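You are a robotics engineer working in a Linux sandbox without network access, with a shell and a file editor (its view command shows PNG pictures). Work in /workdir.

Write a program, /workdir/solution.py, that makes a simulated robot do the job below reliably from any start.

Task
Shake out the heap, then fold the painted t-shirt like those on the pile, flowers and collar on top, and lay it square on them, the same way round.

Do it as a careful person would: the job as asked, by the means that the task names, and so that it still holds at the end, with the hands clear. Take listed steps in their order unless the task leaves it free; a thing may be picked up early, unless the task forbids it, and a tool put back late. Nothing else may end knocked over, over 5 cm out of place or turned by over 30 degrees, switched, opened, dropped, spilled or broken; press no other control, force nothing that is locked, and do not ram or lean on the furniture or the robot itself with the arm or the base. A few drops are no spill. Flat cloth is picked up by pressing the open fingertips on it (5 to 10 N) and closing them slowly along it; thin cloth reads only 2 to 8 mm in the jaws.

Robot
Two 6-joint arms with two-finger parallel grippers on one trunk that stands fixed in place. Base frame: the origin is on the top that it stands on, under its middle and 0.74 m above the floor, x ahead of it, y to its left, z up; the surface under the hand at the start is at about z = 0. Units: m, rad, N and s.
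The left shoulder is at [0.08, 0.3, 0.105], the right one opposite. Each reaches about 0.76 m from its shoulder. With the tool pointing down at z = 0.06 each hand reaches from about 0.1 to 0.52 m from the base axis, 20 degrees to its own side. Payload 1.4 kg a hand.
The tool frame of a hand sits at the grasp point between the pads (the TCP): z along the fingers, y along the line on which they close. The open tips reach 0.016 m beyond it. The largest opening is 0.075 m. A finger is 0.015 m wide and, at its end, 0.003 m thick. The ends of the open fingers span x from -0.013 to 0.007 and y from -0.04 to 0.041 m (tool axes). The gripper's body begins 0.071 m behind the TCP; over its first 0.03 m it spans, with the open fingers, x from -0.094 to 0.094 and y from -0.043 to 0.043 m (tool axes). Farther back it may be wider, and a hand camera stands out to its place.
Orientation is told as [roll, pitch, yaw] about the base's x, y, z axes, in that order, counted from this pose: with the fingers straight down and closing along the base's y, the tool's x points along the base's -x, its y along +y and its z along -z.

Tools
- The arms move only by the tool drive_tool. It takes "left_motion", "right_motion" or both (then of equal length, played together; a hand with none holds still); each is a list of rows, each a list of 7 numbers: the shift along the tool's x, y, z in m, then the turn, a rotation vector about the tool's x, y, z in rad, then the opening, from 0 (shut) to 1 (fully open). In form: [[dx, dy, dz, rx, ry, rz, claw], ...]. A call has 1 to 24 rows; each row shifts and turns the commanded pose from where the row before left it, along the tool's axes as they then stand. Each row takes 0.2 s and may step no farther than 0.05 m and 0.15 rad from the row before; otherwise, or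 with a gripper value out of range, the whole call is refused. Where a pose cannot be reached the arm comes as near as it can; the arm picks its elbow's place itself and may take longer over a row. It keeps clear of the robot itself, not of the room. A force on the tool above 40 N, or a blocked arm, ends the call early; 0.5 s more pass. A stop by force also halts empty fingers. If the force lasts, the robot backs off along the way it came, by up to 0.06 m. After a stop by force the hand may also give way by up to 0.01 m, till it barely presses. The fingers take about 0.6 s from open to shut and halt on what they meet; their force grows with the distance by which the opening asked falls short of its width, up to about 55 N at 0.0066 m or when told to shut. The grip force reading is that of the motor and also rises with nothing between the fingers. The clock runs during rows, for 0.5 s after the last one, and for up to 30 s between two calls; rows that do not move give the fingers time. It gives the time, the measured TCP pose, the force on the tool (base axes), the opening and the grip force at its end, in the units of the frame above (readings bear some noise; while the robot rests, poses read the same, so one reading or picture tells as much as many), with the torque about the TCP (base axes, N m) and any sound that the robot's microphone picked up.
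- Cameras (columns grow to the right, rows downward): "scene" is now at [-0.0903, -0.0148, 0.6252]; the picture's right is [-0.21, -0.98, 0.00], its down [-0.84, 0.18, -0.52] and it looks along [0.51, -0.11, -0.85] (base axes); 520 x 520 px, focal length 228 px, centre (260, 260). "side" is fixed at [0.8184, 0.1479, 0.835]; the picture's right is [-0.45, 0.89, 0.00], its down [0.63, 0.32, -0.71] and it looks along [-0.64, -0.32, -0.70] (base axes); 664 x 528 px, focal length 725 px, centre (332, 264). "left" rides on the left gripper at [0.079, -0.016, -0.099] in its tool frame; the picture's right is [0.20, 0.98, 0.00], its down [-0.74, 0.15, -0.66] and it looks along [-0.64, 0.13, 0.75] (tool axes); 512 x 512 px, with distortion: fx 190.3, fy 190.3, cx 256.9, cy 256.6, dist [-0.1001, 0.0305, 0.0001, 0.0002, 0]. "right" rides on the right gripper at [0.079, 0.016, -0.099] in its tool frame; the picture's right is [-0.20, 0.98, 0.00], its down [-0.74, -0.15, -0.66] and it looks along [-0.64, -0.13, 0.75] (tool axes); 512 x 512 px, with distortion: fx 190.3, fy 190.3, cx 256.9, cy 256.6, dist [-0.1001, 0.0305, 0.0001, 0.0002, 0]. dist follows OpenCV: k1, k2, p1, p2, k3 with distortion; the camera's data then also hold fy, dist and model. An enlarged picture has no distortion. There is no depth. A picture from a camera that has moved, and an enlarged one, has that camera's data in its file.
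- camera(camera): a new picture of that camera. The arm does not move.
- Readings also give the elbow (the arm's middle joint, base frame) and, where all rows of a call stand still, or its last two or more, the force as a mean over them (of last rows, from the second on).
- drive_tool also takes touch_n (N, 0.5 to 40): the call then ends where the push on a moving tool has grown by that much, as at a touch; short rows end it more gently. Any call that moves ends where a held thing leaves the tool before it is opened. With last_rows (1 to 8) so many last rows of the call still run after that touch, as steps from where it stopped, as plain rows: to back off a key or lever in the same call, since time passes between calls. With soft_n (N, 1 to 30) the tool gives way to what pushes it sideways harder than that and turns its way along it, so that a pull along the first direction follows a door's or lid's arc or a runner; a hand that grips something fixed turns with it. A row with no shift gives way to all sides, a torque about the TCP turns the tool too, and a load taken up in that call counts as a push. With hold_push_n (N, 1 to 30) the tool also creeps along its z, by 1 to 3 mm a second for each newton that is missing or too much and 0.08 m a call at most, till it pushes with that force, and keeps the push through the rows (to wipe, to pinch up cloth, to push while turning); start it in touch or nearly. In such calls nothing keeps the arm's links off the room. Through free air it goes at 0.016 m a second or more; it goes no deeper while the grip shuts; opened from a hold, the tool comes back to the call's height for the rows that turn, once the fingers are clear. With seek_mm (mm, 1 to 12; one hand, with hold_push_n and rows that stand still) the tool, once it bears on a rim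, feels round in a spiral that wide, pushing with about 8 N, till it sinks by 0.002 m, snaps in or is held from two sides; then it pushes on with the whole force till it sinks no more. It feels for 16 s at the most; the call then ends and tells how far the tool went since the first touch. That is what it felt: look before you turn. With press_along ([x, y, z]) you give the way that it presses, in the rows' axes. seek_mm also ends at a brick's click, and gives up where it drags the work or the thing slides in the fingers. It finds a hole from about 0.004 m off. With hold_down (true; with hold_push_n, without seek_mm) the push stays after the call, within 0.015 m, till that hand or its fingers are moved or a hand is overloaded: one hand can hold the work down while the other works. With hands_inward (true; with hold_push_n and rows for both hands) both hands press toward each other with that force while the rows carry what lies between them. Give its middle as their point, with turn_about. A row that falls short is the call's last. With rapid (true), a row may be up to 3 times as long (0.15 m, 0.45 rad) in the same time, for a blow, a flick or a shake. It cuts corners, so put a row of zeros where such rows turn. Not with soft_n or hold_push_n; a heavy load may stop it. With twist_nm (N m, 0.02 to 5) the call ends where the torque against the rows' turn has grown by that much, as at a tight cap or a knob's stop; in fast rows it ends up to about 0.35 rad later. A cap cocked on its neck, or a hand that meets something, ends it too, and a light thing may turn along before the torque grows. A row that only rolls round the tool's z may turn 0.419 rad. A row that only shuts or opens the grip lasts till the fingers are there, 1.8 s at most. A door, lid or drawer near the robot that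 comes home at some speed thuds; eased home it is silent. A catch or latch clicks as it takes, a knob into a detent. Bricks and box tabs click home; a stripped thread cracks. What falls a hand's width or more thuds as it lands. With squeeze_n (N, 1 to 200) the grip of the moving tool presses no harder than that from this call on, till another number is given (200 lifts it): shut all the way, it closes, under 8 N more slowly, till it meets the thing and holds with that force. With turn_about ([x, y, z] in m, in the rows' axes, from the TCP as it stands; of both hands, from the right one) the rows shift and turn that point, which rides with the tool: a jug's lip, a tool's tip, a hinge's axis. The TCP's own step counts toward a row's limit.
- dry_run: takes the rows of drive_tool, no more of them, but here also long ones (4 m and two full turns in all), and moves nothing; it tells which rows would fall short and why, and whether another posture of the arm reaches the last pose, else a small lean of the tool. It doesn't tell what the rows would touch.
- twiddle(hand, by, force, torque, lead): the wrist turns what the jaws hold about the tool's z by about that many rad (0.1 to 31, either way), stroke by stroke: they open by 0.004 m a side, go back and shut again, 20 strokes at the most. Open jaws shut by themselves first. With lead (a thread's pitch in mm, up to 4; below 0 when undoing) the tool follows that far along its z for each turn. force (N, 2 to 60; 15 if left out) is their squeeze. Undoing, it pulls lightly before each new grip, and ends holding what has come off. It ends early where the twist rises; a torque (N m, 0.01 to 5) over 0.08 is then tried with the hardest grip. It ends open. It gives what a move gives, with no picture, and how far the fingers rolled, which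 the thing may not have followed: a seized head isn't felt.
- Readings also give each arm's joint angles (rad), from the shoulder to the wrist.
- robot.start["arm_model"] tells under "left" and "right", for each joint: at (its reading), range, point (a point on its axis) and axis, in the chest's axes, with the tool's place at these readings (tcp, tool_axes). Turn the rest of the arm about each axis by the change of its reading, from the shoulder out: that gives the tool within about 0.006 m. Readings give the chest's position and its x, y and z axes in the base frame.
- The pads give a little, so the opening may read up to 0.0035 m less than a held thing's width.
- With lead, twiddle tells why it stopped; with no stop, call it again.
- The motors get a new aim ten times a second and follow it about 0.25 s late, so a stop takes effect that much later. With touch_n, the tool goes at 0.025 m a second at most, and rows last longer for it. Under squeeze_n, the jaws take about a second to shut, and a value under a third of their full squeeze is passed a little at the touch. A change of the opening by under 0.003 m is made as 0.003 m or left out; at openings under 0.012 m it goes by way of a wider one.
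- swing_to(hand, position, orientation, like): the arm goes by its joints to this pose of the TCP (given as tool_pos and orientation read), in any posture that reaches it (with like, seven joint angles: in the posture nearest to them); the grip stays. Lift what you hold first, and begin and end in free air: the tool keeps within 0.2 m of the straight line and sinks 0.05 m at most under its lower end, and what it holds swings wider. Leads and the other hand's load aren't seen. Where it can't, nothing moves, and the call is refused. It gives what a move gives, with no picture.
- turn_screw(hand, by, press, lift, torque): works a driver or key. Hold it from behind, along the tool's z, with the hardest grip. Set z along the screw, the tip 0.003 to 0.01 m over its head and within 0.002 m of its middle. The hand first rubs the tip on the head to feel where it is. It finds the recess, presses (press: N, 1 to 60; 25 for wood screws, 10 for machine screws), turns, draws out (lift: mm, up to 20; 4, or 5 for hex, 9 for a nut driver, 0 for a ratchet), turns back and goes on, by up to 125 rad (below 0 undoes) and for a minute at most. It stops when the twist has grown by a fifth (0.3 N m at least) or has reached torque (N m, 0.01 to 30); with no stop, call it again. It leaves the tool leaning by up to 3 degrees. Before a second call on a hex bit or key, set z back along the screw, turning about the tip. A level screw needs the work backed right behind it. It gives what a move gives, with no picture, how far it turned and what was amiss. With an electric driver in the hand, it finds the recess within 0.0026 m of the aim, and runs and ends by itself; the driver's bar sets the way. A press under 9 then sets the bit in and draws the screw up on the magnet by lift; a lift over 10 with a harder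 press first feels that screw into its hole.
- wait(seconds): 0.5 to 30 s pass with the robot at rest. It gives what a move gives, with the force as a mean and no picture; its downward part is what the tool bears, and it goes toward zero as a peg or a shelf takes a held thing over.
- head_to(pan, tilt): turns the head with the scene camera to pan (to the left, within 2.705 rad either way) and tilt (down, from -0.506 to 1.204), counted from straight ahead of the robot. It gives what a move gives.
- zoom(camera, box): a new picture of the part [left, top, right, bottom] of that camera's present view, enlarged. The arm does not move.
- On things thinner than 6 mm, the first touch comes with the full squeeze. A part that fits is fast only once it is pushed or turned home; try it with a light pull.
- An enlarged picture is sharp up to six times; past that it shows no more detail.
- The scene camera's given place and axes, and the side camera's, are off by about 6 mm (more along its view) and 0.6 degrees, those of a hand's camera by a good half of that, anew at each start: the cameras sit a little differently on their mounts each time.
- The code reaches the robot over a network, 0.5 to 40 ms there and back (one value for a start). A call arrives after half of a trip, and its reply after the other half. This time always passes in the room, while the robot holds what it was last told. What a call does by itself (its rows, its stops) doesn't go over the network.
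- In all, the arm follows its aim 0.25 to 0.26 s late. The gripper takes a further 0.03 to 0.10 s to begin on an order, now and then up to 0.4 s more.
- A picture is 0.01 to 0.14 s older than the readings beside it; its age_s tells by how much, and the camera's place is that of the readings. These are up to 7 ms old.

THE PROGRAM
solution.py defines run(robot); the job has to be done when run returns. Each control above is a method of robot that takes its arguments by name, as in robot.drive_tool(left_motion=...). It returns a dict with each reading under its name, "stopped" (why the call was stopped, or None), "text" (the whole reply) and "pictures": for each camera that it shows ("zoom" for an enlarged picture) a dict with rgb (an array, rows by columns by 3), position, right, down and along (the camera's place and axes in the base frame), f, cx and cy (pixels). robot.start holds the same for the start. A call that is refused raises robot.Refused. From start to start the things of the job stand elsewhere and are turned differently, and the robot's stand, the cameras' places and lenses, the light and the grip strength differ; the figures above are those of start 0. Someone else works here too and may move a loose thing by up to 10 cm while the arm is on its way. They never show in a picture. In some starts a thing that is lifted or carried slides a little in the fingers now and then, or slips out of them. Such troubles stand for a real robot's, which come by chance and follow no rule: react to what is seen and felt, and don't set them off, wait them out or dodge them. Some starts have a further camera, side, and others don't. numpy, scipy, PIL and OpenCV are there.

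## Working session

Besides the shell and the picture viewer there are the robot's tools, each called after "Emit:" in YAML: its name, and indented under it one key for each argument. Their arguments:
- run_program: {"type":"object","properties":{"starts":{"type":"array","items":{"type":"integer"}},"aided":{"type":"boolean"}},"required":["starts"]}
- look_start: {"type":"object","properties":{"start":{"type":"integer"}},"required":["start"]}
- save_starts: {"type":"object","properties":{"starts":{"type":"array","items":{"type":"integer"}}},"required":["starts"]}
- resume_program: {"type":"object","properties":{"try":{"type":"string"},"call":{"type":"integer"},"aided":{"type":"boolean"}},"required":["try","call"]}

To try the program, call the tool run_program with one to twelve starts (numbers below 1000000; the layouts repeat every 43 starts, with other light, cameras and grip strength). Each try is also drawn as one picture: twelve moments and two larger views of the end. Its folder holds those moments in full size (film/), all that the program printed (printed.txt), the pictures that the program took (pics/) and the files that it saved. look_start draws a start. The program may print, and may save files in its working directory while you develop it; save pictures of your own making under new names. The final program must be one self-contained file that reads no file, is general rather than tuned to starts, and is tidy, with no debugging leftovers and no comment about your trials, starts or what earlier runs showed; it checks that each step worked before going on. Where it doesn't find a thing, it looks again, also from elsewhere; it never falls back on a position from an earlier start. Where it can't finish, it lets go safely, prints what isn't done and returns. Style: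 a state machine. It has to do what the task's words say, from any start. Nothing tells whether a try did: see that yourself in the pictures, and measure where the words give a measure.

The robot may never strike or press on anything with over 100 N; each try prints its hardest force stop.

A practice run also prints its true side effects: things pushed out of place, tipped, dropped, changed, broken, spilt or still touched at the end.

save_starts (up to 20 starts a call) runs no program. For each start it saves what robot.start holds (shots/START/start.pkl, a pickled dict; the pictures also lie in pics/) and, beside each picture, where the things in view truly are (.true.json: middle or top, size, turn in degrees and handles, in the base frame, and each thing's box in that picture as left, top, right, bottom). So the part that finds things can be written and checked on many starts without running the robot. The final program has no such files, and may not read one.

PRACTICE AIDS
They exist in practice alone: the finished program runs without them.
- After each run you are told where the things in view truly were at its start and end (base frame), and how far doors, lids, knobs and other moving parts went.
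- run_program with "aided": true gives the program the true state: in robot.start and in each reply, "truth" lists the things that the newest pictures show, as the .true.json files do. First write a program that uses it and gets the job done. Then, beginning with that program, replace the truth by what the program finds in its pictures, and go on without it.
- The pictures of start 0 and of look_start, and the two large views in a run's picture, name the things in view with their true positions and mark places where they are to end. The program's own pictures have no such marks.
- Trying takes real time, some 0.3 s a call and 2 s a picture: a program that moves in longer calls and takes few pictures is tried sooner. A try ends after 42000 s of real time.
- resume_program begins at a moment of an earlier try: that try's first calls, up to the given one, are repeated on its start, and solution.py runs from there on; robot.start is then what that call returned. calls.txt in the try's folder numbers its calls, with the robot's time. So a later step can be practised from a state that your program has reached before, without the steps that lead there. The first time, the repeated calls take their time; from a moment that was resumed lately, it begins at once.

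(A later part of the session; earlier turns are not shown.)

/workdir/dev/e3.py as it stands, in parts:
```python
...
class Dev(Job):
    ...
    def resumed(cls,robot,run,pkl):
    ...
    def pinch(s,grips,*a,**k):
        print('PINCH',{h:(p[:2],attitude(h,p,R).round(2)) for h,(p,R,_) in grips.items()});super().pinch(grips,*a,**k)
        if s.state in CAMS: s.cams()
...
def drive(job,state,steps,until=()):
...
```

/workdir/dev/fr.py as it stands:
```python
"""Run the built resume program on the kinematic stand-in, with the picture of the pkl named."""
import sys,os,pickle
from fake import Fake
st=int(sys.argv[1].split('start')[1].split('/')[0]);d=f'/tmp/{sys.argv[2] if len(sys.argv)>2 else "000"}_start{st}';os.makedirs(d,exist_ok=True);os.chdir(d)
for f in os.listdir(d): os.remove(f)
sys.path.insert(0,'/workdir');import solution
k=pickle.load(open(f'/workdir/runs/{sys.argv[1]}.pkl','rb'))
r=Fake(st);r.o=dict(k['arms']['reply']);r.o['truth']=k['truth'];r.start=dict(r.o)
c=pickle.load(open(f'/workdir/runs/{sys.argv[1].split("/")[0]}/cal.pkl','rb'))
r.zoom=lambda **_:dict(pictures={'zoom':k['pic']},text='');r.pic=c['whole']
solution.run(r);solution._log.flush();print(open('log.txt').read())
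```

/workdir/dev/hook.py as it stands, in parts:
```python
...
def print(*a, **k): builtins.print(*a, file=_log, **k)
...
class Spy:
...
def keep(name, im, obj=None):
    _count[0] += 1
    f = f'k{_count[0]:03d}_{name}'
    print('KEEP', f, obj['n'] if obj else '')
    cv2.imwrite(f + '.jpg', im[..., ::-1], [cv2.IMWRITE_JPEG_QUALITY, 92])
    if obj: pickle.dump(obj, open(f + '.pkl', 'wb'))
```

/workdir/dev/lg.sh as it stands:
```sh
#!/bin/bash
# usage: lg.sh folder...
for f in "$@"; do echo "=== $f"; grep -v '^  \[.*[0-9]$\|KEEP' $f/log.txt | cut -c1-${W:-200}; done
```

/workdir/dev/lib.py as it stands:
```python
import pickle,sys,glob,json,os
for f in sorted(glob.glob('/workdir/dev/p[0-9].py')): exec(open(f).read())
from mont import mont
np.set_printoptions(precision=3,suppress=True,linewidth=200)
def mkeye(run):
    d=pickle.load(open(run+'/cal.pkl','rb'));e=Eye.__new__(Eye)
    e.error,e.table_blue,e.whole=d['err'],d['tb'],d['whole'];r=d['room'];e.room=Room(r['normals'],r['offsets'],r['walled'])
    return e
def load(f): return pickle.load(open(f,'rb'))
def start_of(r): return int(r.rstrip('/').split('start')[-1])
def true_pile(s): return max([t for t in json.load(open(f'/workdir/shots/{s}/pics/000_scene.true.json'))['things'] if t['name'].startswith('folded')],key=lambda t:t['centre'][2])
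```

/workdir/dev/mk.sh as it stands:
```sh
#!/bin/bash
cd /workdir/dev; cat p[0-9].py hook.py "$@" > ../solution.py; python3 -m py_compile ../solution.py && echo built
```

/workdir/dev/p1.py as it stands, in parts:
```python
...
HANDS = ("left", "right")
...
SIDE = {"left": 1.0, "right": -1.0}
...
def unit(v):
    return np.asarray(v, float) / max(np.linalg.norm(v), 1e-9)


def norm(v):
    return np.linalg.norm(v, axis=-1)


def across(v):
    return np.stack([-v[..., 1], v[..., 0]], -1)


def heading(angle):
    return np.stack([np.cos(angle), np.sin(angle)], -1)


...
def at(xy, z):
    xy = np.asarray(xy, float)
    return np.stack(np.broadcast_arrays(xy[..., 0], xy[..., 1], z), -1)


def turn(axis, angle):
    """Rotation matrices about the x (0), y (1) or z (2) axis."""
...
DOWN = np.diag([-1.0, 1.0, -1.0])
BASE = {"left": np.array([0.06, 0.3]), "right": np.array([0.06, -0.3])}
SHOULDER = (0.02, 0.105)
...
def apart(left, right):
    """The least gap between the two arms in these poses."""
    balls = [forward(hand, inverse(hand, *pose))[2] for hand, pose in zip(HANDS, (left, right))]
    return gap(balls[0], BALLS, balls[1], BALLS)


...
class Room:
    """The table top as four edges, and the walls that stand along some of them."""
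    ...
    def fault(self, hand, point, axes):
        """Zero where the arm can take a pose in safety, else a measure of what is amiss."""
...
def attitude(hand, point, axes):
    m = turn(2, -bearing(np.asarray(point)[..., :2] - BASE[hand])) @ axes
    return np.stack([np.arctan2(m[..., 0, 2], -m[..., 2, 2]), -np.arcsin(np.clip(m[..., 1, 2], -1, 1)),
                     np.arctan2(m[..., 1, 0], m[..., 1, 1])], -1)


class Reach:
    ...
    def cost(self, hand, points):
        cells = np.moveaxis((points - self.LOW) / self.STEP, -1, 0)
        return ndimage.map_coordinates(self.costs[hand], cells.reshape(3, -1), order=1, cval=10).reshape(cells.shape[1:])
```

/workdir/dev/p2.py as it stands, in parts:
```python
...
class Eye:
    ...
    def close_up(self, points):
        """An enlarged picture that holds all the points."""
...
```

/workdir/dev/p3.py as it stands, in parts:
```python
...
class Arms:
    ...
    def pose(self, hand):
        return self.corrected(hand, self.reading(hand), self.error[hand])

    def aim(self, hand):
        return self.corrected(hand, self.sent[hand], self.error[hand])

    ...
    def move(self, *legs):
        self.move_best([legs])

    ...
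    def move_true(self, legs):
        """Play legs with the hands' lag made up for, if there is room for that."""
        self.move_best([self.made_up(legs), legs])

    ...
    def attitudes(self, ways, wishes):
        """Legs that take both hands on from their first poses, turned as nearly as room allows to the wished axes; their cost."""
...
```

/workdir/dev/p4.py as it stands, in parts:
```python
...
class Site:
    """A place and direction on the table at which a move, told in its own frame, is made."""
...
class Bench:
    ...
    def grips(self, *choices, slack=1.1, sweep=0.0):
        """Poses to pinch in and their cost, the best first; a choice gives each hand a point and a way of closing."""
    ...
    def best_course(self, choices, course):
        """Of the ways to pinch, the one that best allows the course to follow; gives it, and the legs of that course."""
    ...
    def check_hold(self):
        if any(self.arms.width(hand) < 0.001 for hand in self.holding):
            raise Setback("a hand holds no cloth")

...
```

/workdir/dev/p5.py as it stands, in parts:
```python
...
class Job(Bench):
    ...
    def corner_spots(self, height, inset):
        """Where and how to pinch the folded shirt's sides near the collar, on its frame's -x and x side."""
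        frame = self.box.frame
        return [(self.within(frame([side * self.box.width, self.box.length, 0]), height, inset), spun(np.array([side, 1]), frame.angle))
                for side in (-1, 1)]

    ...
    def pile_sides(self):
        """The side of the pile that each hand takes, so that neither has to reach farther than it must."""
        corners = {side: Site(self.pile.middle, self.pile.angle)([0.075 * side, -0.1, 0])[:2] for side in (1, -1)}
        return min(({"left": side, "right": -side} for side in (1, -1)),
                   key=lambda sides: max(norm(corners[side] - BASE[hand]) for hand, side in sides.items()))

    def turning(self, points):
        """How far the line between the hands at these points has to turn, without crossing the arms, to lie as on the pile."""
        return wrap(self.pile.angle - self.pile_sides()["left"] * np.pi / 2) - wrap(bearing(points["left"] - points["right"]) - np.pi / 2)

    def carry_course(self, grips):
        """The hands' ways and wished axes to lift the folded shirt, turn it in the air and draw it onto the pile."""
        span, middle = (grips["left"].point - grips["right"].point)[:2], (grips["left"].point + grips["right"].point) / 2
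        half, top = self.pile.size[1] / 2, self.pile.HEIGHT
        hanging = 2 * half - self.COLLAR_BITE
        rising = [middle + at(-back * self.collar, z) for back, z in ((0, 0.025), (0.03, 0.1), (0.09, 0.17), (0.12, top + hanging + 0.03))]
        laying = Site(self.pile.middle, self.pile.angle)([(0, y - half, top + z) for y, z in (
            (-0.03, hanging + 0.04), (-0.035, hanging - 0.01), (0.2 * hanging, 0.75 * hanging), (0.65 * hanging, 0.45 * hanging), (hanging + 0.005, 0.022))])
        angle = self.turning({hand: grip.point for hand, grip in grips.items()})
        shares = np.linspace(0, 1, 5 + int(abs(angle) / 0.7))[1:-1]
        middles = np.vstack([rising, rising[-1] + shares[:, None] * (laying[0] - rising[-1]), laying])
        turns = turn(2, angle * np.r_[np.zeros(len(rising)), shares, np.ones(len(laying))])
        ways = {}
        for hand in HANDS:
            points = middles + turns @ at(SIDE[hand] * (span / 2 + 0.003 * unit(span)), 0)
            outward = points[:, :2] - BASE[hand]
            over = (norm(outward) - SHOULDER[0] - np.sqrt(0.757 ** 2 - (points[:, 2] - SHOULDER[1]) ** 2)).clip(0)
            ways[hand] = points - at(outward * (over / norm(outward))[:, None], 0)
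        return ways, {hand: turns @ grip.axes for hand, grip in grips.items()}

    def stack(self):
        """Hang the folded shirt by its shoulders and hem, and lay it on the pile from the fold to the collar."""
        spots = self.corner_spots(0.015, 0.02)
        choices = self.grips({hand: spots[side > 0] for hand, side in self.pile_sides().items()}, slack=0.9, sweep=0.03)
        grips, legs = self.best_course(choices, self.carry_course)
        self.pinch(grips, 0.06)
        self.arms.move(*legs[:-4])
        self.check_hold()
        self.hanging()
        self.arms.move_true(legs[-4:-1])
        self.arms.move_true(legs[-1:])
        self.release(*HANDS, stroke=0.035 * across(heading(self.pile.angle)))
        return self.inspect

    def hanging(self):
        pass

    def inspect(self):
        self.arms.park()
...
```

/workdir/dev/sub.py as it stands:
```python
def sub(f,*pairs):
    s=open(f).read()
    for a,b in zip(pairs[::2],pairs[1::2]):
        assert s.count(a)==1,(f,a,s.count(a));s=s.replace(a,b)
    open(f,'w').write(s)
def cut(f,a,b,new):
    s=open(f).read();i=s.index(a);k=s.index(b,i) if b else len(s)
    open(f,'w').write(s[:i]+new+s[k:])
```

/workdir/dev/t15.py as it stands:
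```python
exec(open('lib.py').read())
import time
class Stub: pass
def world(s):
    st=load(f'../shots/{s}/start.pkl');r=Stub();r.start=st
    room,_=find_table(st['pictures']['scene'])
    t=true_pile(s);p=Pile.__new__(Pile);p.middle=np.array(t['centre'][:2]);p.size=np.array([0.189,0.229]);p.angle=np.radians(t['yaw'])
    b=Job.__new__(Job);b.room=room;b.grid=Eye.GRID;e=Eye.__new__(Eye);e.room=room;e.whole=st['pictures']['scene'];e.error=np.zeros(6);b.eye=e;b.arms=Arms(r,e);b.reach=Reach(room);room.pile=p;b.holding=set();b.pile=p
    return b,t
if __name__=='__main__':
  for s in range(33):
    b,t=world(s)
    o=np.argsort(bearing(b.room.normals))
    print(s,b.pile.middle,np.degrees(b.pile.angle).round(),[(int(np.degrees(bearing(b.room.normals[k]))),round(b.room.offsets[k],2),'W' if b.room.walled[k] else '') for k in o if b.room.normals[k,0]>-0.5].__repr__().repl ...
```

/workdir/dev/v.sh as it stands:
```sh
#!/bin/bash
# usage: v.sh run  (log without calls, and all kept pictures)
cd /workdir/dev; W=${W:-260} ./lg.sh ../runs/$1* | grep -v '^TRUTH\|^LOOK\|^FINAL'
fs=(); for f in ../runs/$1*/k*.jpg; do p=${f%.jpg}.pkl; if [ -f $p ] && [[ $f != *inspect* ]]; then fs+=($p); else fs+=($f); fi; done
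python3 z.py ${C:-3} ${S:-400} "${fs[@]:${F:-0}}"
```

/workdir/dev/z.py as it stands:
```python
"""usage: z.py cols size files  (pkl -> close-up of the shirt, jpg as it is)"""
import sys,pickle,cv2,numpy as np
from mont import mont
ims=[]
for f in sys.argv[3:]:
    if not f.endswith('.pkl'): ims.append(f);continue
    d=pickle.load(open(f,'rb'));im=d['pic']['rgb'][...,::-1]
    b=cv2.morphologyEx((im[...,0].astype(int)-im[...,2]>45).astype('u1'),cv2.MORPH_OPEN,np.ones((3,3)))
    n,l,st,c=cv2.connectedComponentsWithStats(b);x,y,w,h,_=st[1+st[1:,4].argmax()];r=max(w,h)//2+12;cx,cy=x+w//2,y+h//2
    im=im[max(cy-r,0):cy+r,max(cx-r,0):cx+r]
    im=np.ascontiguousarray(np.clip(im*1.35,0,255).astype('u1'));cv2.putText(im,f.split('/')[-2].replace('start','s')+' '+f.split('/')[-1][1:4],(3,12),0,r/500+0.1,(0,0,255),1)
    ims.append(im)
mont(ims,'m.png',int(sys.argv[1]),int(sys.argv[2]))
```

```bash
cd /workdir/dev && cat > t36.py <<'E'
from t15 import *
import sys,builtins
s=int(sys.argv[1]);j,_=world(s)
for h in HANDS: j.arms.sent[h]=(np.array([0.35,0.33*SIDE[h],0.16]),DOWN)
S=Site(np.array([0.26,0.0]),np.radians(25));collar=across(heading(S.angle));j.collar=-collar
sp=lambda y:[(S([sd*0.075,y,0]),collar*np.sign(y)+sd*heading(S.angle)) for sd in(-1,1)]
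P=builtins.print
P(j.pile.middle,np.degrees(j.pile.angle),j.pile_sides())
ch=j.grips({h:sp(-0.195)[sd<0] for h,sd in j.pile_sides().items()},slack=0.9,sweep=0.03)
for g,c in ch[:2]:
    ways,w=j.carry_course(g);legs,more=j.arms.attitudes(ways,w);P(c,more)
    for l in legs:
        G=l[-1];P([(G[h][0].round(2).tolist(),attitude(h,*G[h][:2]).round(1).tolist(),round(float(j.room.fault(h,*G[h][:2])),3)) for h in HANDS],apart(G['left'][:2],G['right'][:2]).round(3))
E
python3 t36.py 2
```

```text
[0.542 0.139] 162.0 {'left': -1, 'right': 1}
4.4295850514513955 43.810878765750815
[([0.4, -0.12, 0.1], [0.6, 0.3, 0.4], 0.0), ([0.26, -0.18, 0.1], [0.0, 0.6, -1.4], 0.0)] 0.042
[([0.38, -0.06, 0.17], [0.6, 0.3, 0.4], 0.0), ([0.23, -0.13, 0.17], [0.3, 0.6, -0.9], 0.0)] 0.079
[([0.36, -0.04, 0.27], [0.8, 0.3, 0.4], 0.0), ([0.22, -0.1, 0.27], [0.5, 0.6, -0.9], 0.088)] 0.09
[([0.43, 0.02, 0.27], [0.8, 0.6, 0.5], 0.0), ([0.28, -0.02, 0.27], [0.6, 0.3, -0.4], 0.0)] 0.095
[([0.49, 0.08, 0.28], [0.9, 0.9, 0.9], 0.0), ([0.33, 0.06, 0.28], [0.8, -0.0, -0.4], 0.0)] 0.082
[([0.55, 0.14, 0.28], [1.0, 0.9, 0.9], 0.0), ([0.39, 0.14, 0.28], [1.0, -0.3, -0.4], 0.0)] 0.073
[([0.6, 0.19, 0.28], [1.0, 0.9, 0.9], 0.0), ([0.45, 0.22, 0.28], [1.4, -0.3, 0.0], 0.0)] 0.058
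[([0.66, 0.25, 0.28], [1.2, 0.9, 0.9], 0.0), ([0.51, 0.3, 0.28], [1.8, -0.3, -0.0], 0.0)] 0.039
[([0.66, 0.26, 0.23], [1.2, 0.9, 0.9], 0.0), ([0.51, 0.31, 0.23], [1.8, -0.3, -0.0], 0.0)] 0.039
[([0.64, 0.19, 0.19], [0.9, 0.9, 1.3], 0.0), ([0.49, 0.23, 0.19], [1.5, -0.3, -0.0], 0.0)] 0.035
[([0.61, 0.1, 0.13], [0.8, 0.9, 1.3], 0.0), ([0.46, 0.15, 0.13], [1.2, -0.3, 0.0], 0.0)] 0.046
[([0.59, 0.03, 0.06], [0.6, 0.6, 1.3], 0.0), ([0.44, 0.08, 0.06], [1.2, -0.3, -0.0], 0.0)] 0.03
4.5422051282273355 53.49885426968134
[([0.4, -0.12, 0.1], [1.0, 0.6, 0.4], 0.0), ([0.26, -0.18, 0.1], [-0.1, -0.0, 0.4], 0.0)] 0.031
[([0.38, -0.06, 0.17], [0.9, 0.6, 0.4], 0.0), ([0.23, -0.13, 0.17], [0.3, 0.6, -0.5], 0.005)] 0.067
[([0.36, -0.04, 0.27], [0.9, 0.6, 0.4], 0.0), ([0.22, -0.1, 0.27], [0.5, 0.6, -0.4], 0.088)] 0.085
[([0.43, 0.02, 0.27], [0.9, 0.6, 0.5], 0.0), ([0.28, -0.02, 0.27], [0.6, -0.6, 0.9], 0.0)] 0.064
[([0.49, 0.08, 0.28], [0.9, 0.9, 0.9], 0.0), ([0.33, 0.06, 0.28], [0.8, -0.6, 1.3], 0.0)] 0.076
[([0.55, 0.14, 0.28], [1.0, 0.9, 0.9], 0.0), ([0.39, 0.14, 0.28], [0.9, -0.6, 1.8], 0.0)] 0.07
[([0.6, 0.19, 0.28], [1.0, 0.9, 0.9], 0.0), ([0.45, 0.22, 0.28], [1.2, -0.3, 1.8], 0.0)] 0.06
[([0.66, 0.25, 0.28], [1.2, 0.9, 0.9], 0.0), ([0.51, 0.3, 0.28], [1.6, -0.0, 1.8], 0.0)] 0.043
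[([0.66, 0.26, 0.23], [1.2, 0.9, 0.9], 0.0), ([0.51, 0.31, 0.23], [1.5, -0.0, 1.8], 0.0)] 0.042
[([0.64, 0.19, 0.19], [1.0, 0.9, 0.9], 0.0), ([0.49, 0.23, 0.19], [1.0, -0.3, 1.8], 0.0)] 0.04
[([0.61, 0.1, 0.13], [0.9, 0.9, 0.9], 0.0), ([0.46, 0.15, 0.13], [0.8, -0.6, 1.8], 0.0)] 0.038
[([0.59, 0.03, 0.06], [0.6, 0.6, 0.9], 0.0), ([0.44, 0.08, 0.06], [0.8, -0.6, 1.8], 0.0)] 0.038
```

```bash
cd /workdir/dev && cat > r.py <<'E'
CAMS=('fold_half',)
class T(Dev):
    def release(s,*h,**k):
        if s.state=='fold_half':
            print('ATT',[attitude(x,*s.arms.aim(x)).round(1) for x in h]);s.near()
        super().release(*h,**k)
    def near(s):
        keep('near',s.eye.close_up([at(s.box.frame.origin-0.1*s.collar,0.03)+[x,y,0] for x in(-.13,.13) for y in(-.13,.13)])['rgb'])
def run(robot):
    job=T.resumed(Spy(robot),'017_start21','k001_judge')
    drive(job,job.judge,7,('stack',))
E
./mk.sh e3.py r.py && timeout 300 python3 fr.py 017_start21/k001_judge | cut -c1-200 | head -30
```

```text
built
STATE judge call 121 t 0 wall 2
TRUTH [[0.362, -0.207, 0.006], [0.435, -0.204, 0.012], [0.449, 0.151, 0.004], [0.218, 0.082, 0.011]] [0.188, 0.146, 0.002] 0.57 0.042
LOOK judge 3.8 area 0.086 pile [0.623 0.218] 184
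KEEP k001_judge 122
STATE spread call 122 t 0 wall 3
SITE ['right', 'left'] [0.285 0.015] 25.0 2.01 cpu 8.6
PINCH {'left': (array([0.337, 0.162]), array([ 0.  , -0.  ,  0.92])), 'right': (array([ 0.432, -0.186]), array([ 0.  , -0.  ,  0.73]))}
  [123 drive_tool wall 0 dt 2.1 t 2.1] L [0.3353, 0.1559, 0.0702] F[-0.1, 0.0, 0.2] w 0.04 R [0.4327, -0.1926, 0.071] F[-5.9, -1.1, -2.8] w 0.04 !! ['1.48 times; it has an f, cx and cy of its own']
  [lag [-0. -0. -0.] [ 0.  0. -0.] tip [0.338 0.162 0.055] [ 0.432 -0.186  0.055] 0
  [124 drive_tool wall 0 dt 1.7 t 3.8] L [0.3312, 0.1543, 0.016] F[-0.1, 0.0, 0.2] w 0.04 R [0.4312, -0.1959, 0.016] F[-5.9, -1.1, -2.8] w 0.04 !! ['1.48 times; it has an f, cx and cy of its own']
  [lag [  0.   0. -16.] [  0.   0. -19.] tip [0.333 0.161 0.001] [ 0.43  -0.189 -0.   ] 0
  [125 drive_tool wall 0 dt 2.3 t 6.1] L [0.3308, 0.1542, 0.016] F[-0.1, 0.0, 0.2] w 0.003 R [0.431, -0.1963, 0.016] F[-5.9, -1.1, -2.8] w 0.003 !! ['1.48 times; it has an f, cx and cy of its own']
  [lag [ -0.  -0. -17.] [  0.   0. -21.] tip [0.333 0.16  0.001] [ 0.43 -0.19 -0.  ] 0
  [126 drive_tool wall 0 dt 1.1 t 7.2] L [0.3352, 0.1558, 0.0401] F[-0.1, 0.0, 0.2] w 0.003 R [0.4327, -0.1926, 0.041] F[-5.9, -1.1, -2.8] w 0.003 !! ['1.48 times; it has an f, cx and cy of its own']
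  [lag [0. 0. 0.] [-0.  0.  0.] tip [0.337 0.162 0.025] [ 0.432 -0.186  0.025] 0
  [127 drive_tool wall 0 dt 2.5 t 9.7] L [0.4657, 0.2902, 0.4554] F[-0.1, 0.0, 0.2] w 0.003 R [0.6198, -0.0544, 0.4501] F[-5.9, -1.1, -2.8] w 0.003 !! ['1.48 times; it has an f, cx and cy of its own']
  [lag [-0. -0.  0.] [ 0. -0.  0.] tip [0.48  0.296 0.45 ] [ 0.632 -0.044  0.45 ] 0
  [128 drive_tool wall 0 dt 2.5 t 12.2] L [0.4657, 0.2902, 0.4554] F[-0.1, 0.0, 0.2] w 0.003 R [0.6198, -0.0544, 0.4501] F[-5.9, -1.1, -2.8] w 0.003 !! ['1.48 times; it has an f, cx and cy of its own'
  [lag [-0. -0.  0.] [ 0. -0.  0.] tip [0.48  0.296 0.45 ] [ 0.632 -0.044  0.45 ] 0
KEEP k002_hang 
  [131 drive_tool wall 0 dt 2.9 t 15.1] L [0.1, 0.118, 0.0515] F[-0.1, 0.0, 0.2] w 0.003 R [0.2607, -0.2241, 0.0523] F[-5.9, -1.1, -2.8] w 0.003 !! ['1.48 times; it has an f, cx and cy of its own']
  [lag [-0. -0. -0.] [-0. -0.  0.] tip [0.104 0.12  0.035] [ 0.256 -0.219  0.035] 0
  [132 drive_tool wall 0 dt 1.7 t 16.8] L [0.0992, 0.1211, 0.1144] F[-0.1, 0.0, 0.2] w 0.03 R [0.266, -0.2219, 0.1149] F[-5.9, -1.1, -2.8] w 0.03 !! ['1.48 times; it has an f, cx and cy of its own']
  [lag [ 0. -0.  0.] [-0. -0. -0.] tip [0.103 0.123 0.098] [ 0.26  -0.218  0.098] 0
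STATE judge call 132 t 16.8 wall 12
  [133 drive_tool wall 0 dt 1.5 t 18.3] L [0.3551, 0.3236, 0.1711] F[-0.1, 0.0, 0.2] w 0.03 R [0.5737, -0.2024, 0.174] F[-5.9, -1.1, -2.8] w 0.03 !! ['1.48 times; it has an f, cx and cy of its own']
  [lag [-0. -0.  0.] [ 0.  0. -0.] tip [0.358 0.33  0.156] [ 0.584 -0.195  0.161] 0
TRUTH [[0.362, -0.207, 0.006], [0.435, -0.204, 0.012], [0.449, 0.151, 0.004], [0.218, 0.082, 0.011]] [0.188, 0.146, 0.002] 0.57 0.042
LOOK judge 3.8 area 0.086 pile [0.623 0.218] 184
KEEP k003_judge 134
```

Emit:
resume_program:
  try: "017_start21"
  call: 120
  aided: true

```text
start 21: the program ran to its end; ended at 252 s after 37 calls; force stops 0; side effects: none; picture: runs/038_start21/film.png
truly, at the start (base frame, m): painted t-shirt middle [0.194, 0.111, 0.028], its own corners (two of the hem, then the upper outer ends) [[0.147, 0.065, 0.002], [0.237, 0.048, 0.002], [0.276, 0.061, 0.001], [0.1, 0.112, 0.001]], the middle of its top edge [0.26, 0.188, 0.002], 20% lying open; folded blue t-shirt middle [0.613, 0.212, 0.031], turned -176.0 degrees; folded blue t-shirt middle [0.619, 0.207, 0.01], turned -178.0 degrees
truly, at the end (base frame, m): painted t-shirt middle [0.365, -0.111, 0.014], its own corners (two of the hem, then the upper outer ends) [[0.393, -0.146, 0.019], [0.366, -0.186, 0.007], [0.364, -0.158, 0.008], [0.427, -0.085, 0.006]], the middle of its top edge [0.423, -0.22, 0.002], 29% lying open; folded blue t-shirt middle [0.617, 0.208, 0.031], turned -176.0 degrees; folded blue t-shirt middle [0.623, 0.204, 0.01], turned -179.0 degrees; teal painted ornament middle [0.522, -0.405, 0.59], turned 180.0 degrees; pink painted ornament middle [0.412, -0.405, 0.56], turned -110.0 degrees
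```

```bash
cd /workdir/dev && F=2 C=3 S=480 ./v.sh 038
```

```text
=== ../runs/038_start21
STATE judge call 121 t 0 wall 2
STATE spread call 122 t 0 wall 5
SITE ['right', 'left'] [0.285 0.015] 25.0 2.01 cpu 8.77
PINCH {'left': (array([0.339, 0.162]), array([ 0.  , -0.  ,  0.92])), 'right': (array([ 0.432, -0.186]), array([ 0.  , -0.  ,  0.73]))}
STATE judge call 133 t 213.2 wall 169
STATE fold_side call 135 t 214.6 wall 171
  course 0.4 0.5 0.0 [[0.0, -0.0, 0.6], [0.1, -0.2, -1.0]]
  course 0.4 0.4 0.0 [[0.0, -0.0, 0.6], [0.0, -0.1, 1.8]]
  course 0.7 0.6 0.0 [[0.0, -0.0, -1.7], [0.1, -0.2, -1.0]]
  course 0.7 0.5 0.0 [[0.0, -0.0, -1.7], [0.0, -0.1, 1.8]]
PINCH {'left': (array([0.386, 0.226]), array([ 0.  , -0.  ,  0.58])), 'right': (array([ 0.49 , -0.072]), array([ 0.12, -0.17, -0.97]))}
STATE judge call 142 t 230.3 wall 273
BOX [0.294 0.02 ] 29.0 [0.184 0.42  0.921]
STATE fold_half call 144 t 231.9 wall 275
  course 0.7 4.0 0.0 [[0.0, -0.0, 0.5], [0.3, -0.1, -0.3]]
  course 2.7 3.1 0.068 [[-0.0, -0.2, 1.4], [0.5, -0.1, -0.2]]
PINCH {'left': (array([0.274, 0.222]), array([ 0.  , -0.  ,  0.46])), 'right': (array([0.16 , 0.156]), array([ 0.3 , -0.09, -0.27]))}
ATT [array([ 0.6,  0.3, -0. ]), array([-0. , -0.6, -0.9])]
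STATE judge call 156 t 249.6 wall 425
BOX [ 0.374 -0.116] 208.0 [0.193 0.237 0.92 ]
```

View /workdir/dev/m.png

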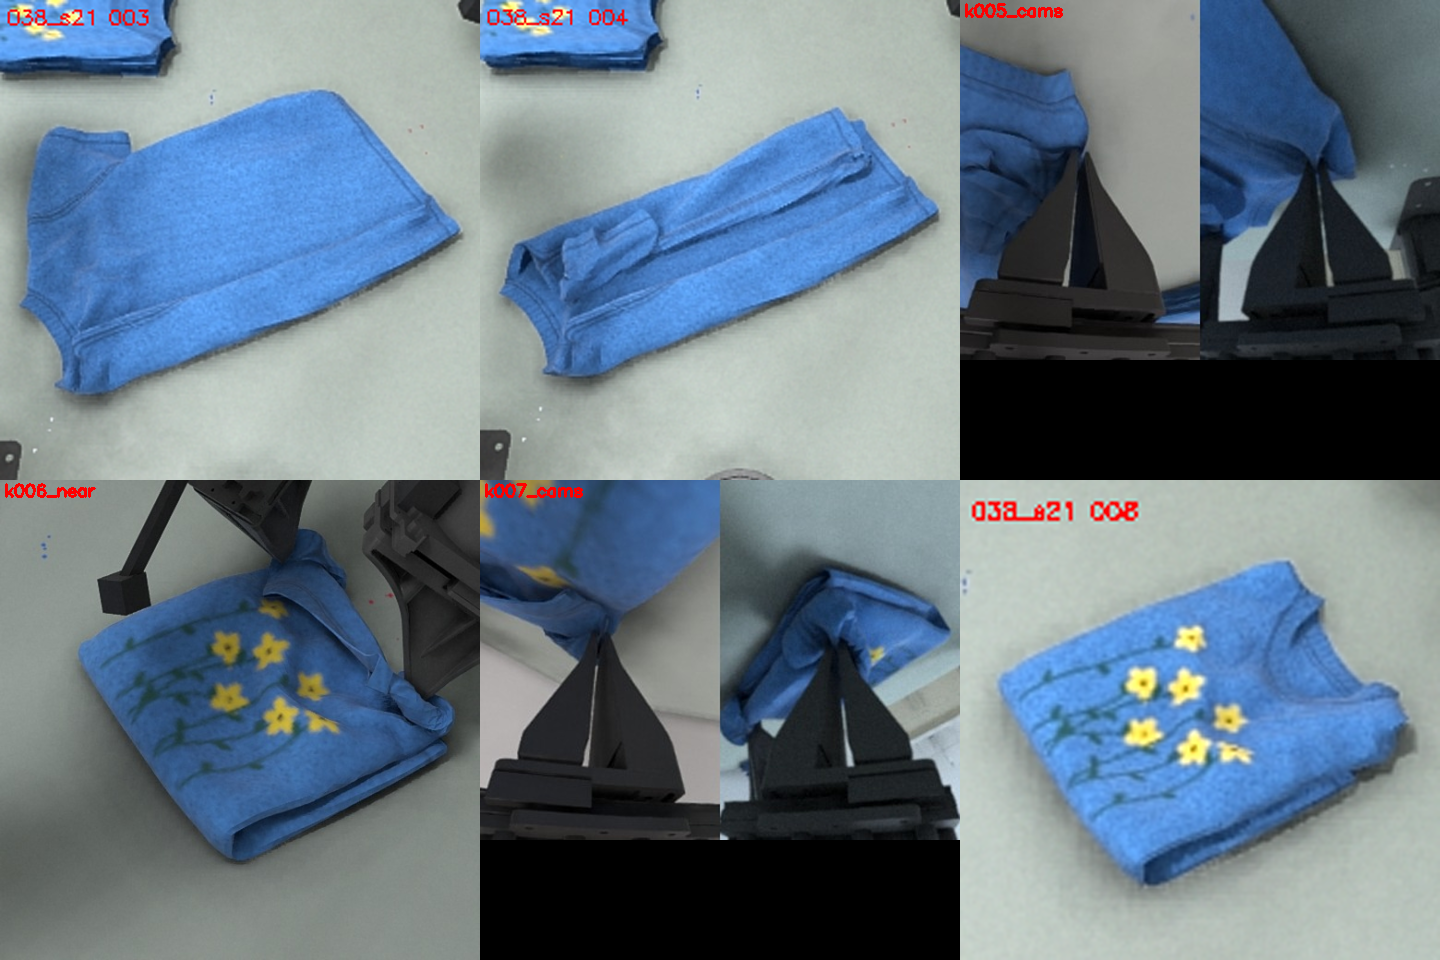

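```bash
cd /workdir/dev && cat > /tmp/ed.py <<'E'
import sys;sys.path.insert(0,'.')
from sub import *
cut('p5.py','    def carry_course(self, grips):','    def hanging(self)','''    def carry_course(self, grips):
        """The hands' ways and wished axes to lift the folded shirt, turn it in the air and draw it onto the pile."""
        span, middle = (grips["left"].point - grips["right"].point)[:2], (grips["left"].point + grips["right"].point) / 2
        hanging, top = self.box.length + (middle[:2] - self.box.frame.origin) @ self.collar, self.pile.HEIGHT
        rising = [middle + at(-back * self.collar, z) for back, z in ((0, 0.025), (0.03, 0.1), (0.09, 0.17), (0.15, top + hanging + 0.04))]
        laying = Site(self.pile.middle, self.pile.angle)([(0, y - self.box.length, top + z) for y, z in (
            (0.0, hanging + 0.04), (0.0, hanging - 0.01), (0.3 * hanging, 0.75 * hanging), (0.7 * hanging, 0.47 * hanging), (hanging, 0.035))])
        angle = self.turning({hand: grip.point for hand, grip in grips.items()})
        shares = np.linspace(0, 1, 5 + int(abs(angle) / 0.7))[1:-1]
        middles = np.vstack([rising, rising[-1] + shares[:, None] * (laying[0] - rising[-1]), laying])
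        turns = turn(2, angle * np.r_[np.zeros(len(rising)), shares, np.ones(len(laying))])
        ways = {hand: middles + turns @ at(SIDE[hand] * (span / 2 + 0.003 * unit(span)), 0) for hand in HANDS}
        shifts = at(np.mgrid[-0.1:0.11:0.02, -0.1:0.11:0.02].reshape(2, -1).T, 0)
        costs = sum(self.reach.cost(hand, way[2:-5, None] + shifts) for hand, way in ways.items()) + 8 * norm(shifts)
        for hand, points in ways.items():
            points[2:-5] += shifts[costs.argmin(1)]
            outward = points[:, :2] - BASE[hand]
            over = (norm(outward) - SHOULDER[0] - np.sqrt(0.757 ** 2 - (points[:, 2] - SHOULDER[1]) ** 2)).clip(0)
            points -= at(outward * (over / norm(outward))[:, None], 0)
        return ways, {hand: turns @ grip.axes for hand, grip in grips.items()}

    def stack(self):
        """Hang the folded shirt by its shoulders and hem, and lay it on the pile from the fold to the collar."""
        box = self.box
        hem = 0.41 - 3 * box.length
        spots = {hand: (box.frame([side * (box.width - 0.02), min(hem - 0.018, box.length - 0.03), 0]), side * heading(box.frame.angle))
                 for hand, side in self.pile_sides().items()}
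        grips, legs = self.best_course(self.grips(spots, slack=0.7, sweep=0.025), self.carry_course)
        self.pinch(grips, 0.06)
        self.arms.move(*legs[:-4])
        self.check_hold()
        self.hanging()
        self.arms.move_true(legs[-4:-1])
        self.arms.move_true(legs[-1:])
        self.release(*HANDS, stroke=0.01 * across(heading(self.pile.angle)))
        return self.inspect

''')
E
python3 /tmp/ed.py && grep KEEP ../runs/038_start21/log.txt && cat > r.py <<'E'
CAMS=('stack',)
class T(Dev):
    def release(s,*h,**k):
        print('ATT',[attitude(x,*s.arms.aim(x)).round(1) for x in h]);s.near()
        super().release(*h,**k)
    def near(s):
        keep('near',s.eye.close_up([at(s.pile.middle,0.05)+[x,y,0] for x in(-.15,.15) for y in(-.15,.15)])['rgb'])
def run(robot):
    job=T.resumed(Spy(robot),'038_start21','k008_judge')
    drive(job,job.judge,3)
E
./mk.sh e3.py r.py && timeout 300 python3 fr.py 038_start21/k008_judge | grep -v '^  \[' | cut -c1-200 | head -30
```

```text
KEEP k001_judge 122
KEEP k002_hang 
KEEP k003_judge 135
KEEP k004_judge 144
KEEP k005_cams 
KEEP k006_near 
KEEP k007_cams 
KEEP k008_judge 158
built
STATE judge call 158 t 0 wall 2
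TRUTH [[0.393, -0.146, 0.019], [0.366, -0.186, 0.007], [0.364, -0.158, 0.008], [0.427, -0.085, 0.006]] [0.423, -0.22, 0.002] 0.29 0.038
LOOK judge  area 0.045 pile [0.623 0.218] 184
KEEP k001_judge 159
BOX [ 0.374 -0.116] 208.0 [0.193 0.237 0.92 ]
STATE stack call 159 t 0 wall 2
  course 2.2 12.7 0.0 [[0.5, 0.1, 0.1], [0.1, 0.3, -1.8]]
  course 2.8 15.4 0.0 [[0.5, 0.1, 0.1], [-0.2, -0.3, 0.9]]
PINCH {'left': (array([ 0.459, -0.112]), array([0.52, 0.06, 0.1 ])), 'right': (array([ 0.323, -0.183]), array([ 0.08,  0.31, -1.82]))}
KEEP k002_cams 
KEEP k003_carry 
ATT [array([0.9, 0.3, 0.9]), array([ 1.1, -0.3, -0.4])]
KEEP k004_near 
KEEP k005_cams 
STATE inspect call 174 t 19.7 wall 4
FINAL {'name': 'painted t-shirt', 'centre': [0.365, -0.111, 0.014], 'corners': [[0.4, 0.018, 0.005], [0.241, -0.07, 0.012], [0.349, -0.247, 0.03], [0.489, -0.182, 0.027]], 'top_z': 0.038, 'own_corners
  own [array([0.256, 0.346, 0.019]), array([0.286, 0.384, 0.007]), array([0.286, 0.356, 0.008]), array([0.218, 0.288, 0.006]), array([0.232, 0.422, 0.002])]
KEEP k006_inspect 176
```

Emit:
resume_program:
  try: "038_start21"
  call: 157
  aided: true

```text
start 21: the program ran to its end; ended at 279 s after 18 calls; force stops 0; side effects: none; picture: runs/039_start21/film.png
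truly, at the start (base frame, m): painted t-shirt middle [0.194, 0.111, 0.028], its own corners (two of the hem, then the upper outer ends) [[0.147, 0.065, 0.002], [0.237, 0.048, 0.002], [0.276, 0.061, 0.001], [0.1, 0.112, 0.001]], the middle of its top edge [0.26, 0.188, 0.002], 20% lying open; folded blue t-shirt middle [0.613, 0.212, 0.031], turned -176.0 degrees; folded blue t-shirt middle [0.619, 0.207, 0.01], turned -178.0 degrees
truly, at the end (base frame, m): painted t-shirt middle [0.599, 0.245, 0.065], its own corners (two of the hem, then the upper outer ends) [[0.542, 0.245, 0.043], [0.547, 0.202, 0.051], [0.606, 0.206, 0.067], [0.741, 0.287, 0.001]], the middle of its top edge [0.602, 0.221, 0.043], 27% lying open; folded blue t-shirt middle [0.617, 0.208, 0.031], turned -176.0 degrees; folded blue t-shirt middle [0.623, 0.204, 0.01], turned -179.0 degrees; teal painted ornament middle [0.522, -0.405, 0.59], turned 180.0 degrees
```

```bash
cd /workdir/dev && F=1 C=3 S=480 ./v.sh 039; grep -A1 FINAL ../runs/039*/log.txt; grep "drive_tool" ../runs/039*/log.txt | cut -c1-200
```

```text
=== ../runs/039_start21
STATE judge call 158 t 0 wall 2
BOX [ 0.374 -0.116] 208.0 [0.193 0.237 0.921]
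STATE stack call 159 t 0 wall 3
  course 2.2 12.7 0.0 [[0.5, 0.1, 0.1], [0.1, 0.3, -1.8]]
  course 2.8 15.5 0.0 [[0.5, 0.1, 0.1], [-0.2, -0.3, 0.9]]
PINCH {'left': (array([ 0.459, -0.112]), array([0.52, 0.06, 0.1 ])), 'right': (array([ 0.323, -0.183]), array([ 0.08,  0.31, -1.82]))}
ATT [array([0.8, 0.3, 0.9]), array([ 1.1, -0.3, -0.4])]
STATE inspect call 174 t 277.3 wall 187
  own [array([ 0.078, -0.033,  0.043]), array([0.077, 0.01 , 0.051]), array([0.017, 0.011, 0.067]), array([-0.123, -0.06 ,  0.001]), array([ 0.02 , -0.004,  0.043])]
FINAL {'name': 'painted t-shirt', 'centre': [0.599, 0.245, 0.065], 'corners': [[0.513, 0.317, 0.037], [0.538, 0.159, 0.063], [0.718, 0.169, 0.038], [0.747, 0.299, 0.007]], 'top_z': 0.113, 'own_corners': [[0.542, 0.245, 0.043], [0.547, 0.202, 0.051], [0.606, 0.206, 0.067], [0.741, 0.287, 0.001]], 'lies_open': 0.27, 'neck': [0.602, 0.221, 0.043]} 
  own [array([ 0.078, -0.033,  0.043]), array([0.077, 0.01 , 0.051]), array([0.017, 0.011, 0.067]), array([-0.123, -0.06 ,  0.001]), array([ 0.02 , -0.004,  0.043])]
  [160 drive_tool wall 3 dt 259.3 t 259.3] L [0.4741, -0.0954, 0.0737] F[0.2, -0.1, 1.5] w 0.0611 R [0.3083, -0.1929, 0.073] F[-0.1, 0.8, -0.8] w 0.0585
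  [161 drive_tool wall 11 dt 1.8 t 261.1] L [0.4717, -0.0947, 0.0235] F[-2.9, 4.3, 9.1] w 0.0607 R [0.3092, -0.1932, 0.028] F[-2.8, 0.6, 14.6] w 0.0585
  [162 drive_tool wall 26 dt 2.3 t 263.4] L [0.4572, -0.1082, 0.0232] F[-1.1, 3.4, 7.5] w 0.0022 R [0.3306, -0.1791, 0.0294] F[-2.4, 1.1, 14.3] w 0.0078
  [163 drive_tool wall 16 dt 1.5 t 264.9] L [0.4517, -0.1074, 0.0437] F[-6.6, 7.2, -1.3] w 0.0022 R [0.3247, -0.181, 0.0436] F[-1.2, -1.8, -1.3] w 0.003
  [166 drive_tool wall 39 dt 5.5 t 270.4] L [0.6058, 0.267, 0.2522] F[2.8, 0.4, 1.9] w 0.0022 R [0.4652, 0.2218, 0.2426] F[-5.1, -5.4, -4.1] w 0.0026
  [167 drive_tool wall 13 dt 1.5 t 271.9] L [0.6759, 0.3399, 0.2429] F[-7.0, -1.8, -3.2] w 0.0022 R [0.5277, 0.2983, 0.2234] F[-1.7, -3.4, -0.7] w 0.0026
  [169 drive_tool wall 25 dt 2.0 t 273.9] L [0.6915, 0.2455, 0.1342] F[5.0, 0.6, 1.9] w 0.0022 R [0.538, 0.2114, 0.1252] F[-0.8, 0.5, -1.1] w 0.0026
  [170 drive_tool wall 20 dt 1.3 t 275.2] L [0.6934, 0.189, 0.0847] F[3.6, -0.5, 0.2] w 0.0022 R [0.5456, 0.1631, 0.0916] F[6.1, 6.1, 0.5] w 0.0026
  [174 drive_tool wall 23 dt 2.1 t 277.3] L [0.6705, 0.1952, 0.1322] F[7.6, -1.0, 1.6] w 0.03 R [0.5305, 0.1189, 0.1424] F[4.0, 3.1, 1.5] w 0.0296
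  [175 drive_tool wall 6 dt 1.8 t 279.1] L [0.3563, 0.3233, 0.1727] F[3.3, 0.0, 3.0] w 0.03 R [0.5794, -0.1995, 0.1683] F[2.0, 1.0, -0.7] w 0.0296
```

View /workdir/dev/m.png

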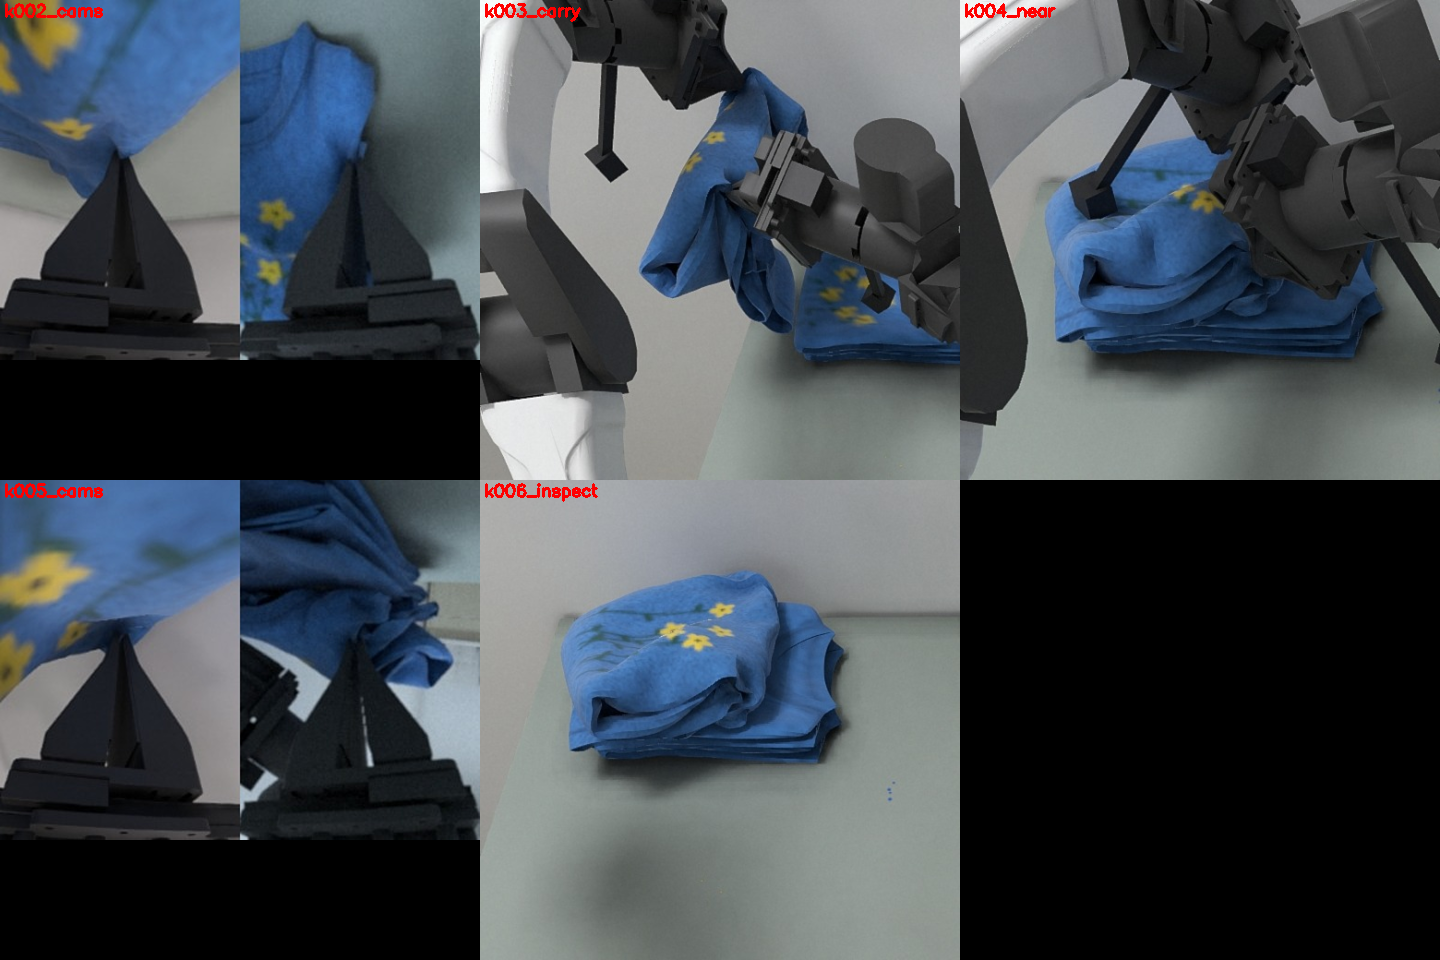

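```bash
cd /workdir/dev && grep -A1 "16[123] drive" ../runs/039*/log.txt | grep lag; cat > r.py <<'E'
CAMS=()
class T(Dev):
    def release(s,*h,**k):
        print('ATT',[attitude(x,*s.arms.aim(x)).round(1) for x in h]);s.near()
        super().release(*h,**k)
    def near(s):
        keep('near',s.eye.close_up([at(s.pile.middle,0.05)+[x,y,0] for x in(-.15,.15) for y in(-.15,.15)])['rgb'])
    def hanging(s):
        p=np.mean([s.arms.pose(h)[0] for h in s.holding],0)
        keep('carry',s.eye.close_up([p+[x,y,z] for x in(-.1,.1) for y in(-.1,.1) for z in(0.03,-p[2])])['rgb'])
    def z_course(self,grips):
        span, middle = (grips["left"].point - grips["right"].point)[:2], (grips["left"].point + grips["right"].point) / 2
        hanging, top = self.box.length + (middle[:2] - self.box.frame.origin) @ self.collar, self.pile.HEIGHT
        rising = [middle + at(-back * self.collar, z) for back, z in ((0, 0.025), (0.03, 0.12), (0.12, 0.28), (0.2, top + hanging + 0.03))]
        laying = Site(self.pile.middle, self.pile.angle)([(0, y, top + z) for y, z in (
            (0.07, hanging + 0.03), (0.055, hanging - 0.015), (-0.03, hanging-0.1), (-0.11, hanging-0.19), (-0.02, 0.15), (0.045, 0.08), (0.07,0.035))])
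        angle = self.turning({hand: grip.point for hand, grip in grips.items()})
        shares = np.linspace(0, 1, 4 + int(abs(angle) / 0.7))[1:-1]
        middles = np.vstack([rising, rising[-1] + shares[:, None] * (laying[0] - rising[-1]), laying])
        turns = turn(2, angle * np.r_[np.zeros(len(rising)), shares, np.ones(len(laying))])
        ways = {hand: middles + turns @ at(SIDE[hand] * (span / 2 + 0.006 * unit(span)), 0) for hand in HANDS}
        shifts = at(np.mgrid[-0.16:0.17:0.02, -0.16:0.17:0.02].reshape(2, -1).T, 0)
        costs = sum(self.reach.cost(hand, way[2:-7, None] + shifts) for hand, way in ways.items()) + 8 * norm(shifts)
        for hand, points in ways.items():
            points[2:-7] += shifts[costs.argmin(1)]
            outward = points[:, :2] - BASE[hand]
            over = (norm(outward) - SHOULDER[0] - np.sqrt(0.757 ** 2 - (points[:, 2] - SHOULDER[1]) ** 2)).clip(0)
            points -= at(outward * (over / norm(outward))[:, None], 0)
        print('WAYS',np.hstack(list(ways.values())))
        return ways, {hand: turns @ grip.axes for hand, grip in grips.items()}
    def fold_half(self):
        Room.SHELF_HEIGHT=0.8
        spots=self.corner_spots(0.007,0.014)
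        grips,legs=self.best_course(self.grips({hand:spots[side<0] for hand,side in self.pile_sides().items()}),self.z_course)
        self.pinch(grips,0.03)
        self.arms.move(*legs[:3]);self.hanging()
        self.arms.move(*legs[3:-6]);self.hanging()
        self.arms.move_true(legs[-6:-3]);self.hanging()
        self.arms.move_true(legs[-3:])
        self.release(*HANDS, stroke=0.022 * across(heading(self.pile.angle)))
        return self.inspect
def run(robot):
    job=T.resumed(Spy(robot),'038_start21','k004_judge')
    drive(job,job.judge,3)
E
./mk.sh e3.py r.py && timeout 300 python3 fr.py 038_start21/k004_judge | grep -v '^  \[.*[0-9]$\|drive_tool' | cut -c1-200 | head -50
```

```text
  [lag [-20.  19. -50.] [-24.  -2. -24.] tip [ 0.478 -0.097  0.01 ] [ 0.31  -0.195  0.007] 0
  [lag [-27.  21. -53.] [-27.  -0. -27.] tip [ 0.464 -0.11   0.01 ] [ 0.332 -0.182  0.008] 0
  [lag [-1. -2. -5.] [-8. -2.  3.] tip [ 0.458 -0.11   0.03 ] [ 0.326 -0.184  0.022] 0
built
STATE judge call 144 t 0 wall 2
TRUTH [[0.394, -0.138, 0.021], [0.36, -0.185, 0.016], [0.212, 0.117, 0.005], [0.265, 0.176, 0.016]] [0.193, 0.196, 0.002] 0.49 0.036
LOOK judge 6.4 area 0.074 pile [0.623 0.218] 184
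KEEP k001_judge 145
BOX [0.294 0.02 ] 29.0 [0.184 0.42  0.921]
STATE fold_half call 145 t 0 wall 2
WAYS [[0.279 0.225 0.025 0.155 0.153 0.025]
 [0.294 0.199 0.12  0.169 0.127 0.12 ]
 [0.337 0.12  0.28  0.212 0.048 0.28 ]
 [0.415 0.15  0.467 0.291 0.078 0.467]
 [0.485 0.085 0.467 0.351 0.032 0.467]
 [0.593 0.119 0.467 0.453 0.087 0.467]
 [0.699 0.154 0.467 0.556 0.143 0.467]
 [0.698 0.169 0.422 0.555 0.158 0.422]
 [0.692 0.253 0.337 0.549 0.243 0.337]
 [0.686 0.333 0.247 0.528 0.303 0.247]
 [0.693 0.243 0.192 0.549 0.233 0.192]
 [0.698 0.179 0.122 0.554 0.168 0.122]
 [0.699 0.154 0.077 0.556 0.143 0.077]]
  course 0.7 29.7 0.011 [[0.0, -0.0, 0.5], [0.3, -0.1, -0.3]]
PINCH {'left': (array([0.274, 0.222]), array([ 0.  , -0.  ,  0.46])), 'right': (array([0.16 , 0.156]), array([ 0.3 , -0.09, -0.27]))}
  faults [0.01] {'left': array([0.42, 0.15, 0.47]), 'right': array([0.29, 0.08, 0.47])}
KEEP k002_carry 
  faults [0.011] {'left': array([0.7 , 0.15, 0.47]), 'right': array([0.56, 0.14, 0.47])}
KEEP k003_carry 
KEEP k004_carry 
ATT [array([0.9, 0.3, 0. ]), array([ 0.9, -0.3,  0. ])]
KEEP k005_near 
STATE inspect call 158 t 23.9 wall 3
FINAL {'name': 'painted t-shirt', 'centre': [0.282, 0.03, 0.009], 'corners': [[0.228, 0.237, 0.002], [0.135, 0.155, 0.031], [0.317, -0.211, 0.014], [0.464, -0.116, 0.011]], 'top_z': 0.036, 'own_corner
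  own [array([0.255, 0.338, 0.021]), array([0.292, 0.382, 0.016]), array([0.417, 0.07 , 0.005]), array([0.36 , 0.015, 0.016]), array([ 0.43 , -0.01 ,  0.002])]
KEEP k006_inspect 160
```

Emit:
resume_program:
  try: "038_start21"
  call: 143
  aided: true

```text
start 21: the program ran to its end; ended at 262 s after 16 calls; force stops 0; side effects: none; picture: runs/040_start21/film.png
truly, at the start (base frame, m): painted t-shirt middle [0.194, 0.111, 0.028], its own corners (two of the hem, then the upper outer ends) [[0.147, 0.065, 0.002], [0.237, 0.048, 0.002], [0.276, 0.061, 0.001], [0.1, 0.112, 0.001]], the middle of its top edge [0.26, 0.188, 0.002], 20% lying open; folded blue t-shirt middle [0.613, 0.212, 0.031], turned -176.0 degrees; folded blue t-shirt middle [0.619, 0.207, 0.01], turned -178.0 degrees
truly, at the end (base frame, m): painted t-shirt middle [0.643, 0.206, 0.05], its own corners (two of the hem, then the upper outer ends) [[0.748, 0.155, 0.034], [0.552, 0.129, 0.047], [0.599, 0.22, 0.046], [0.696, 0.143, 0.043]], the middle of its top edge [0.633, 0.124, 0.062], 32% lying open; folded blue t-shirt middle [0.617, 0.208, 0.031], turned -176.0 degrees; folded blue t-shirt middle [0.623, 0.204, 0.01], turned -179.0 degrees; teal painted ornament middle [0.522, -0.405, 0.59], turned 180.0 degrees; pink painted ornament middle [0.412, -0.405, 0.56], turned -110.0 degrees
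```

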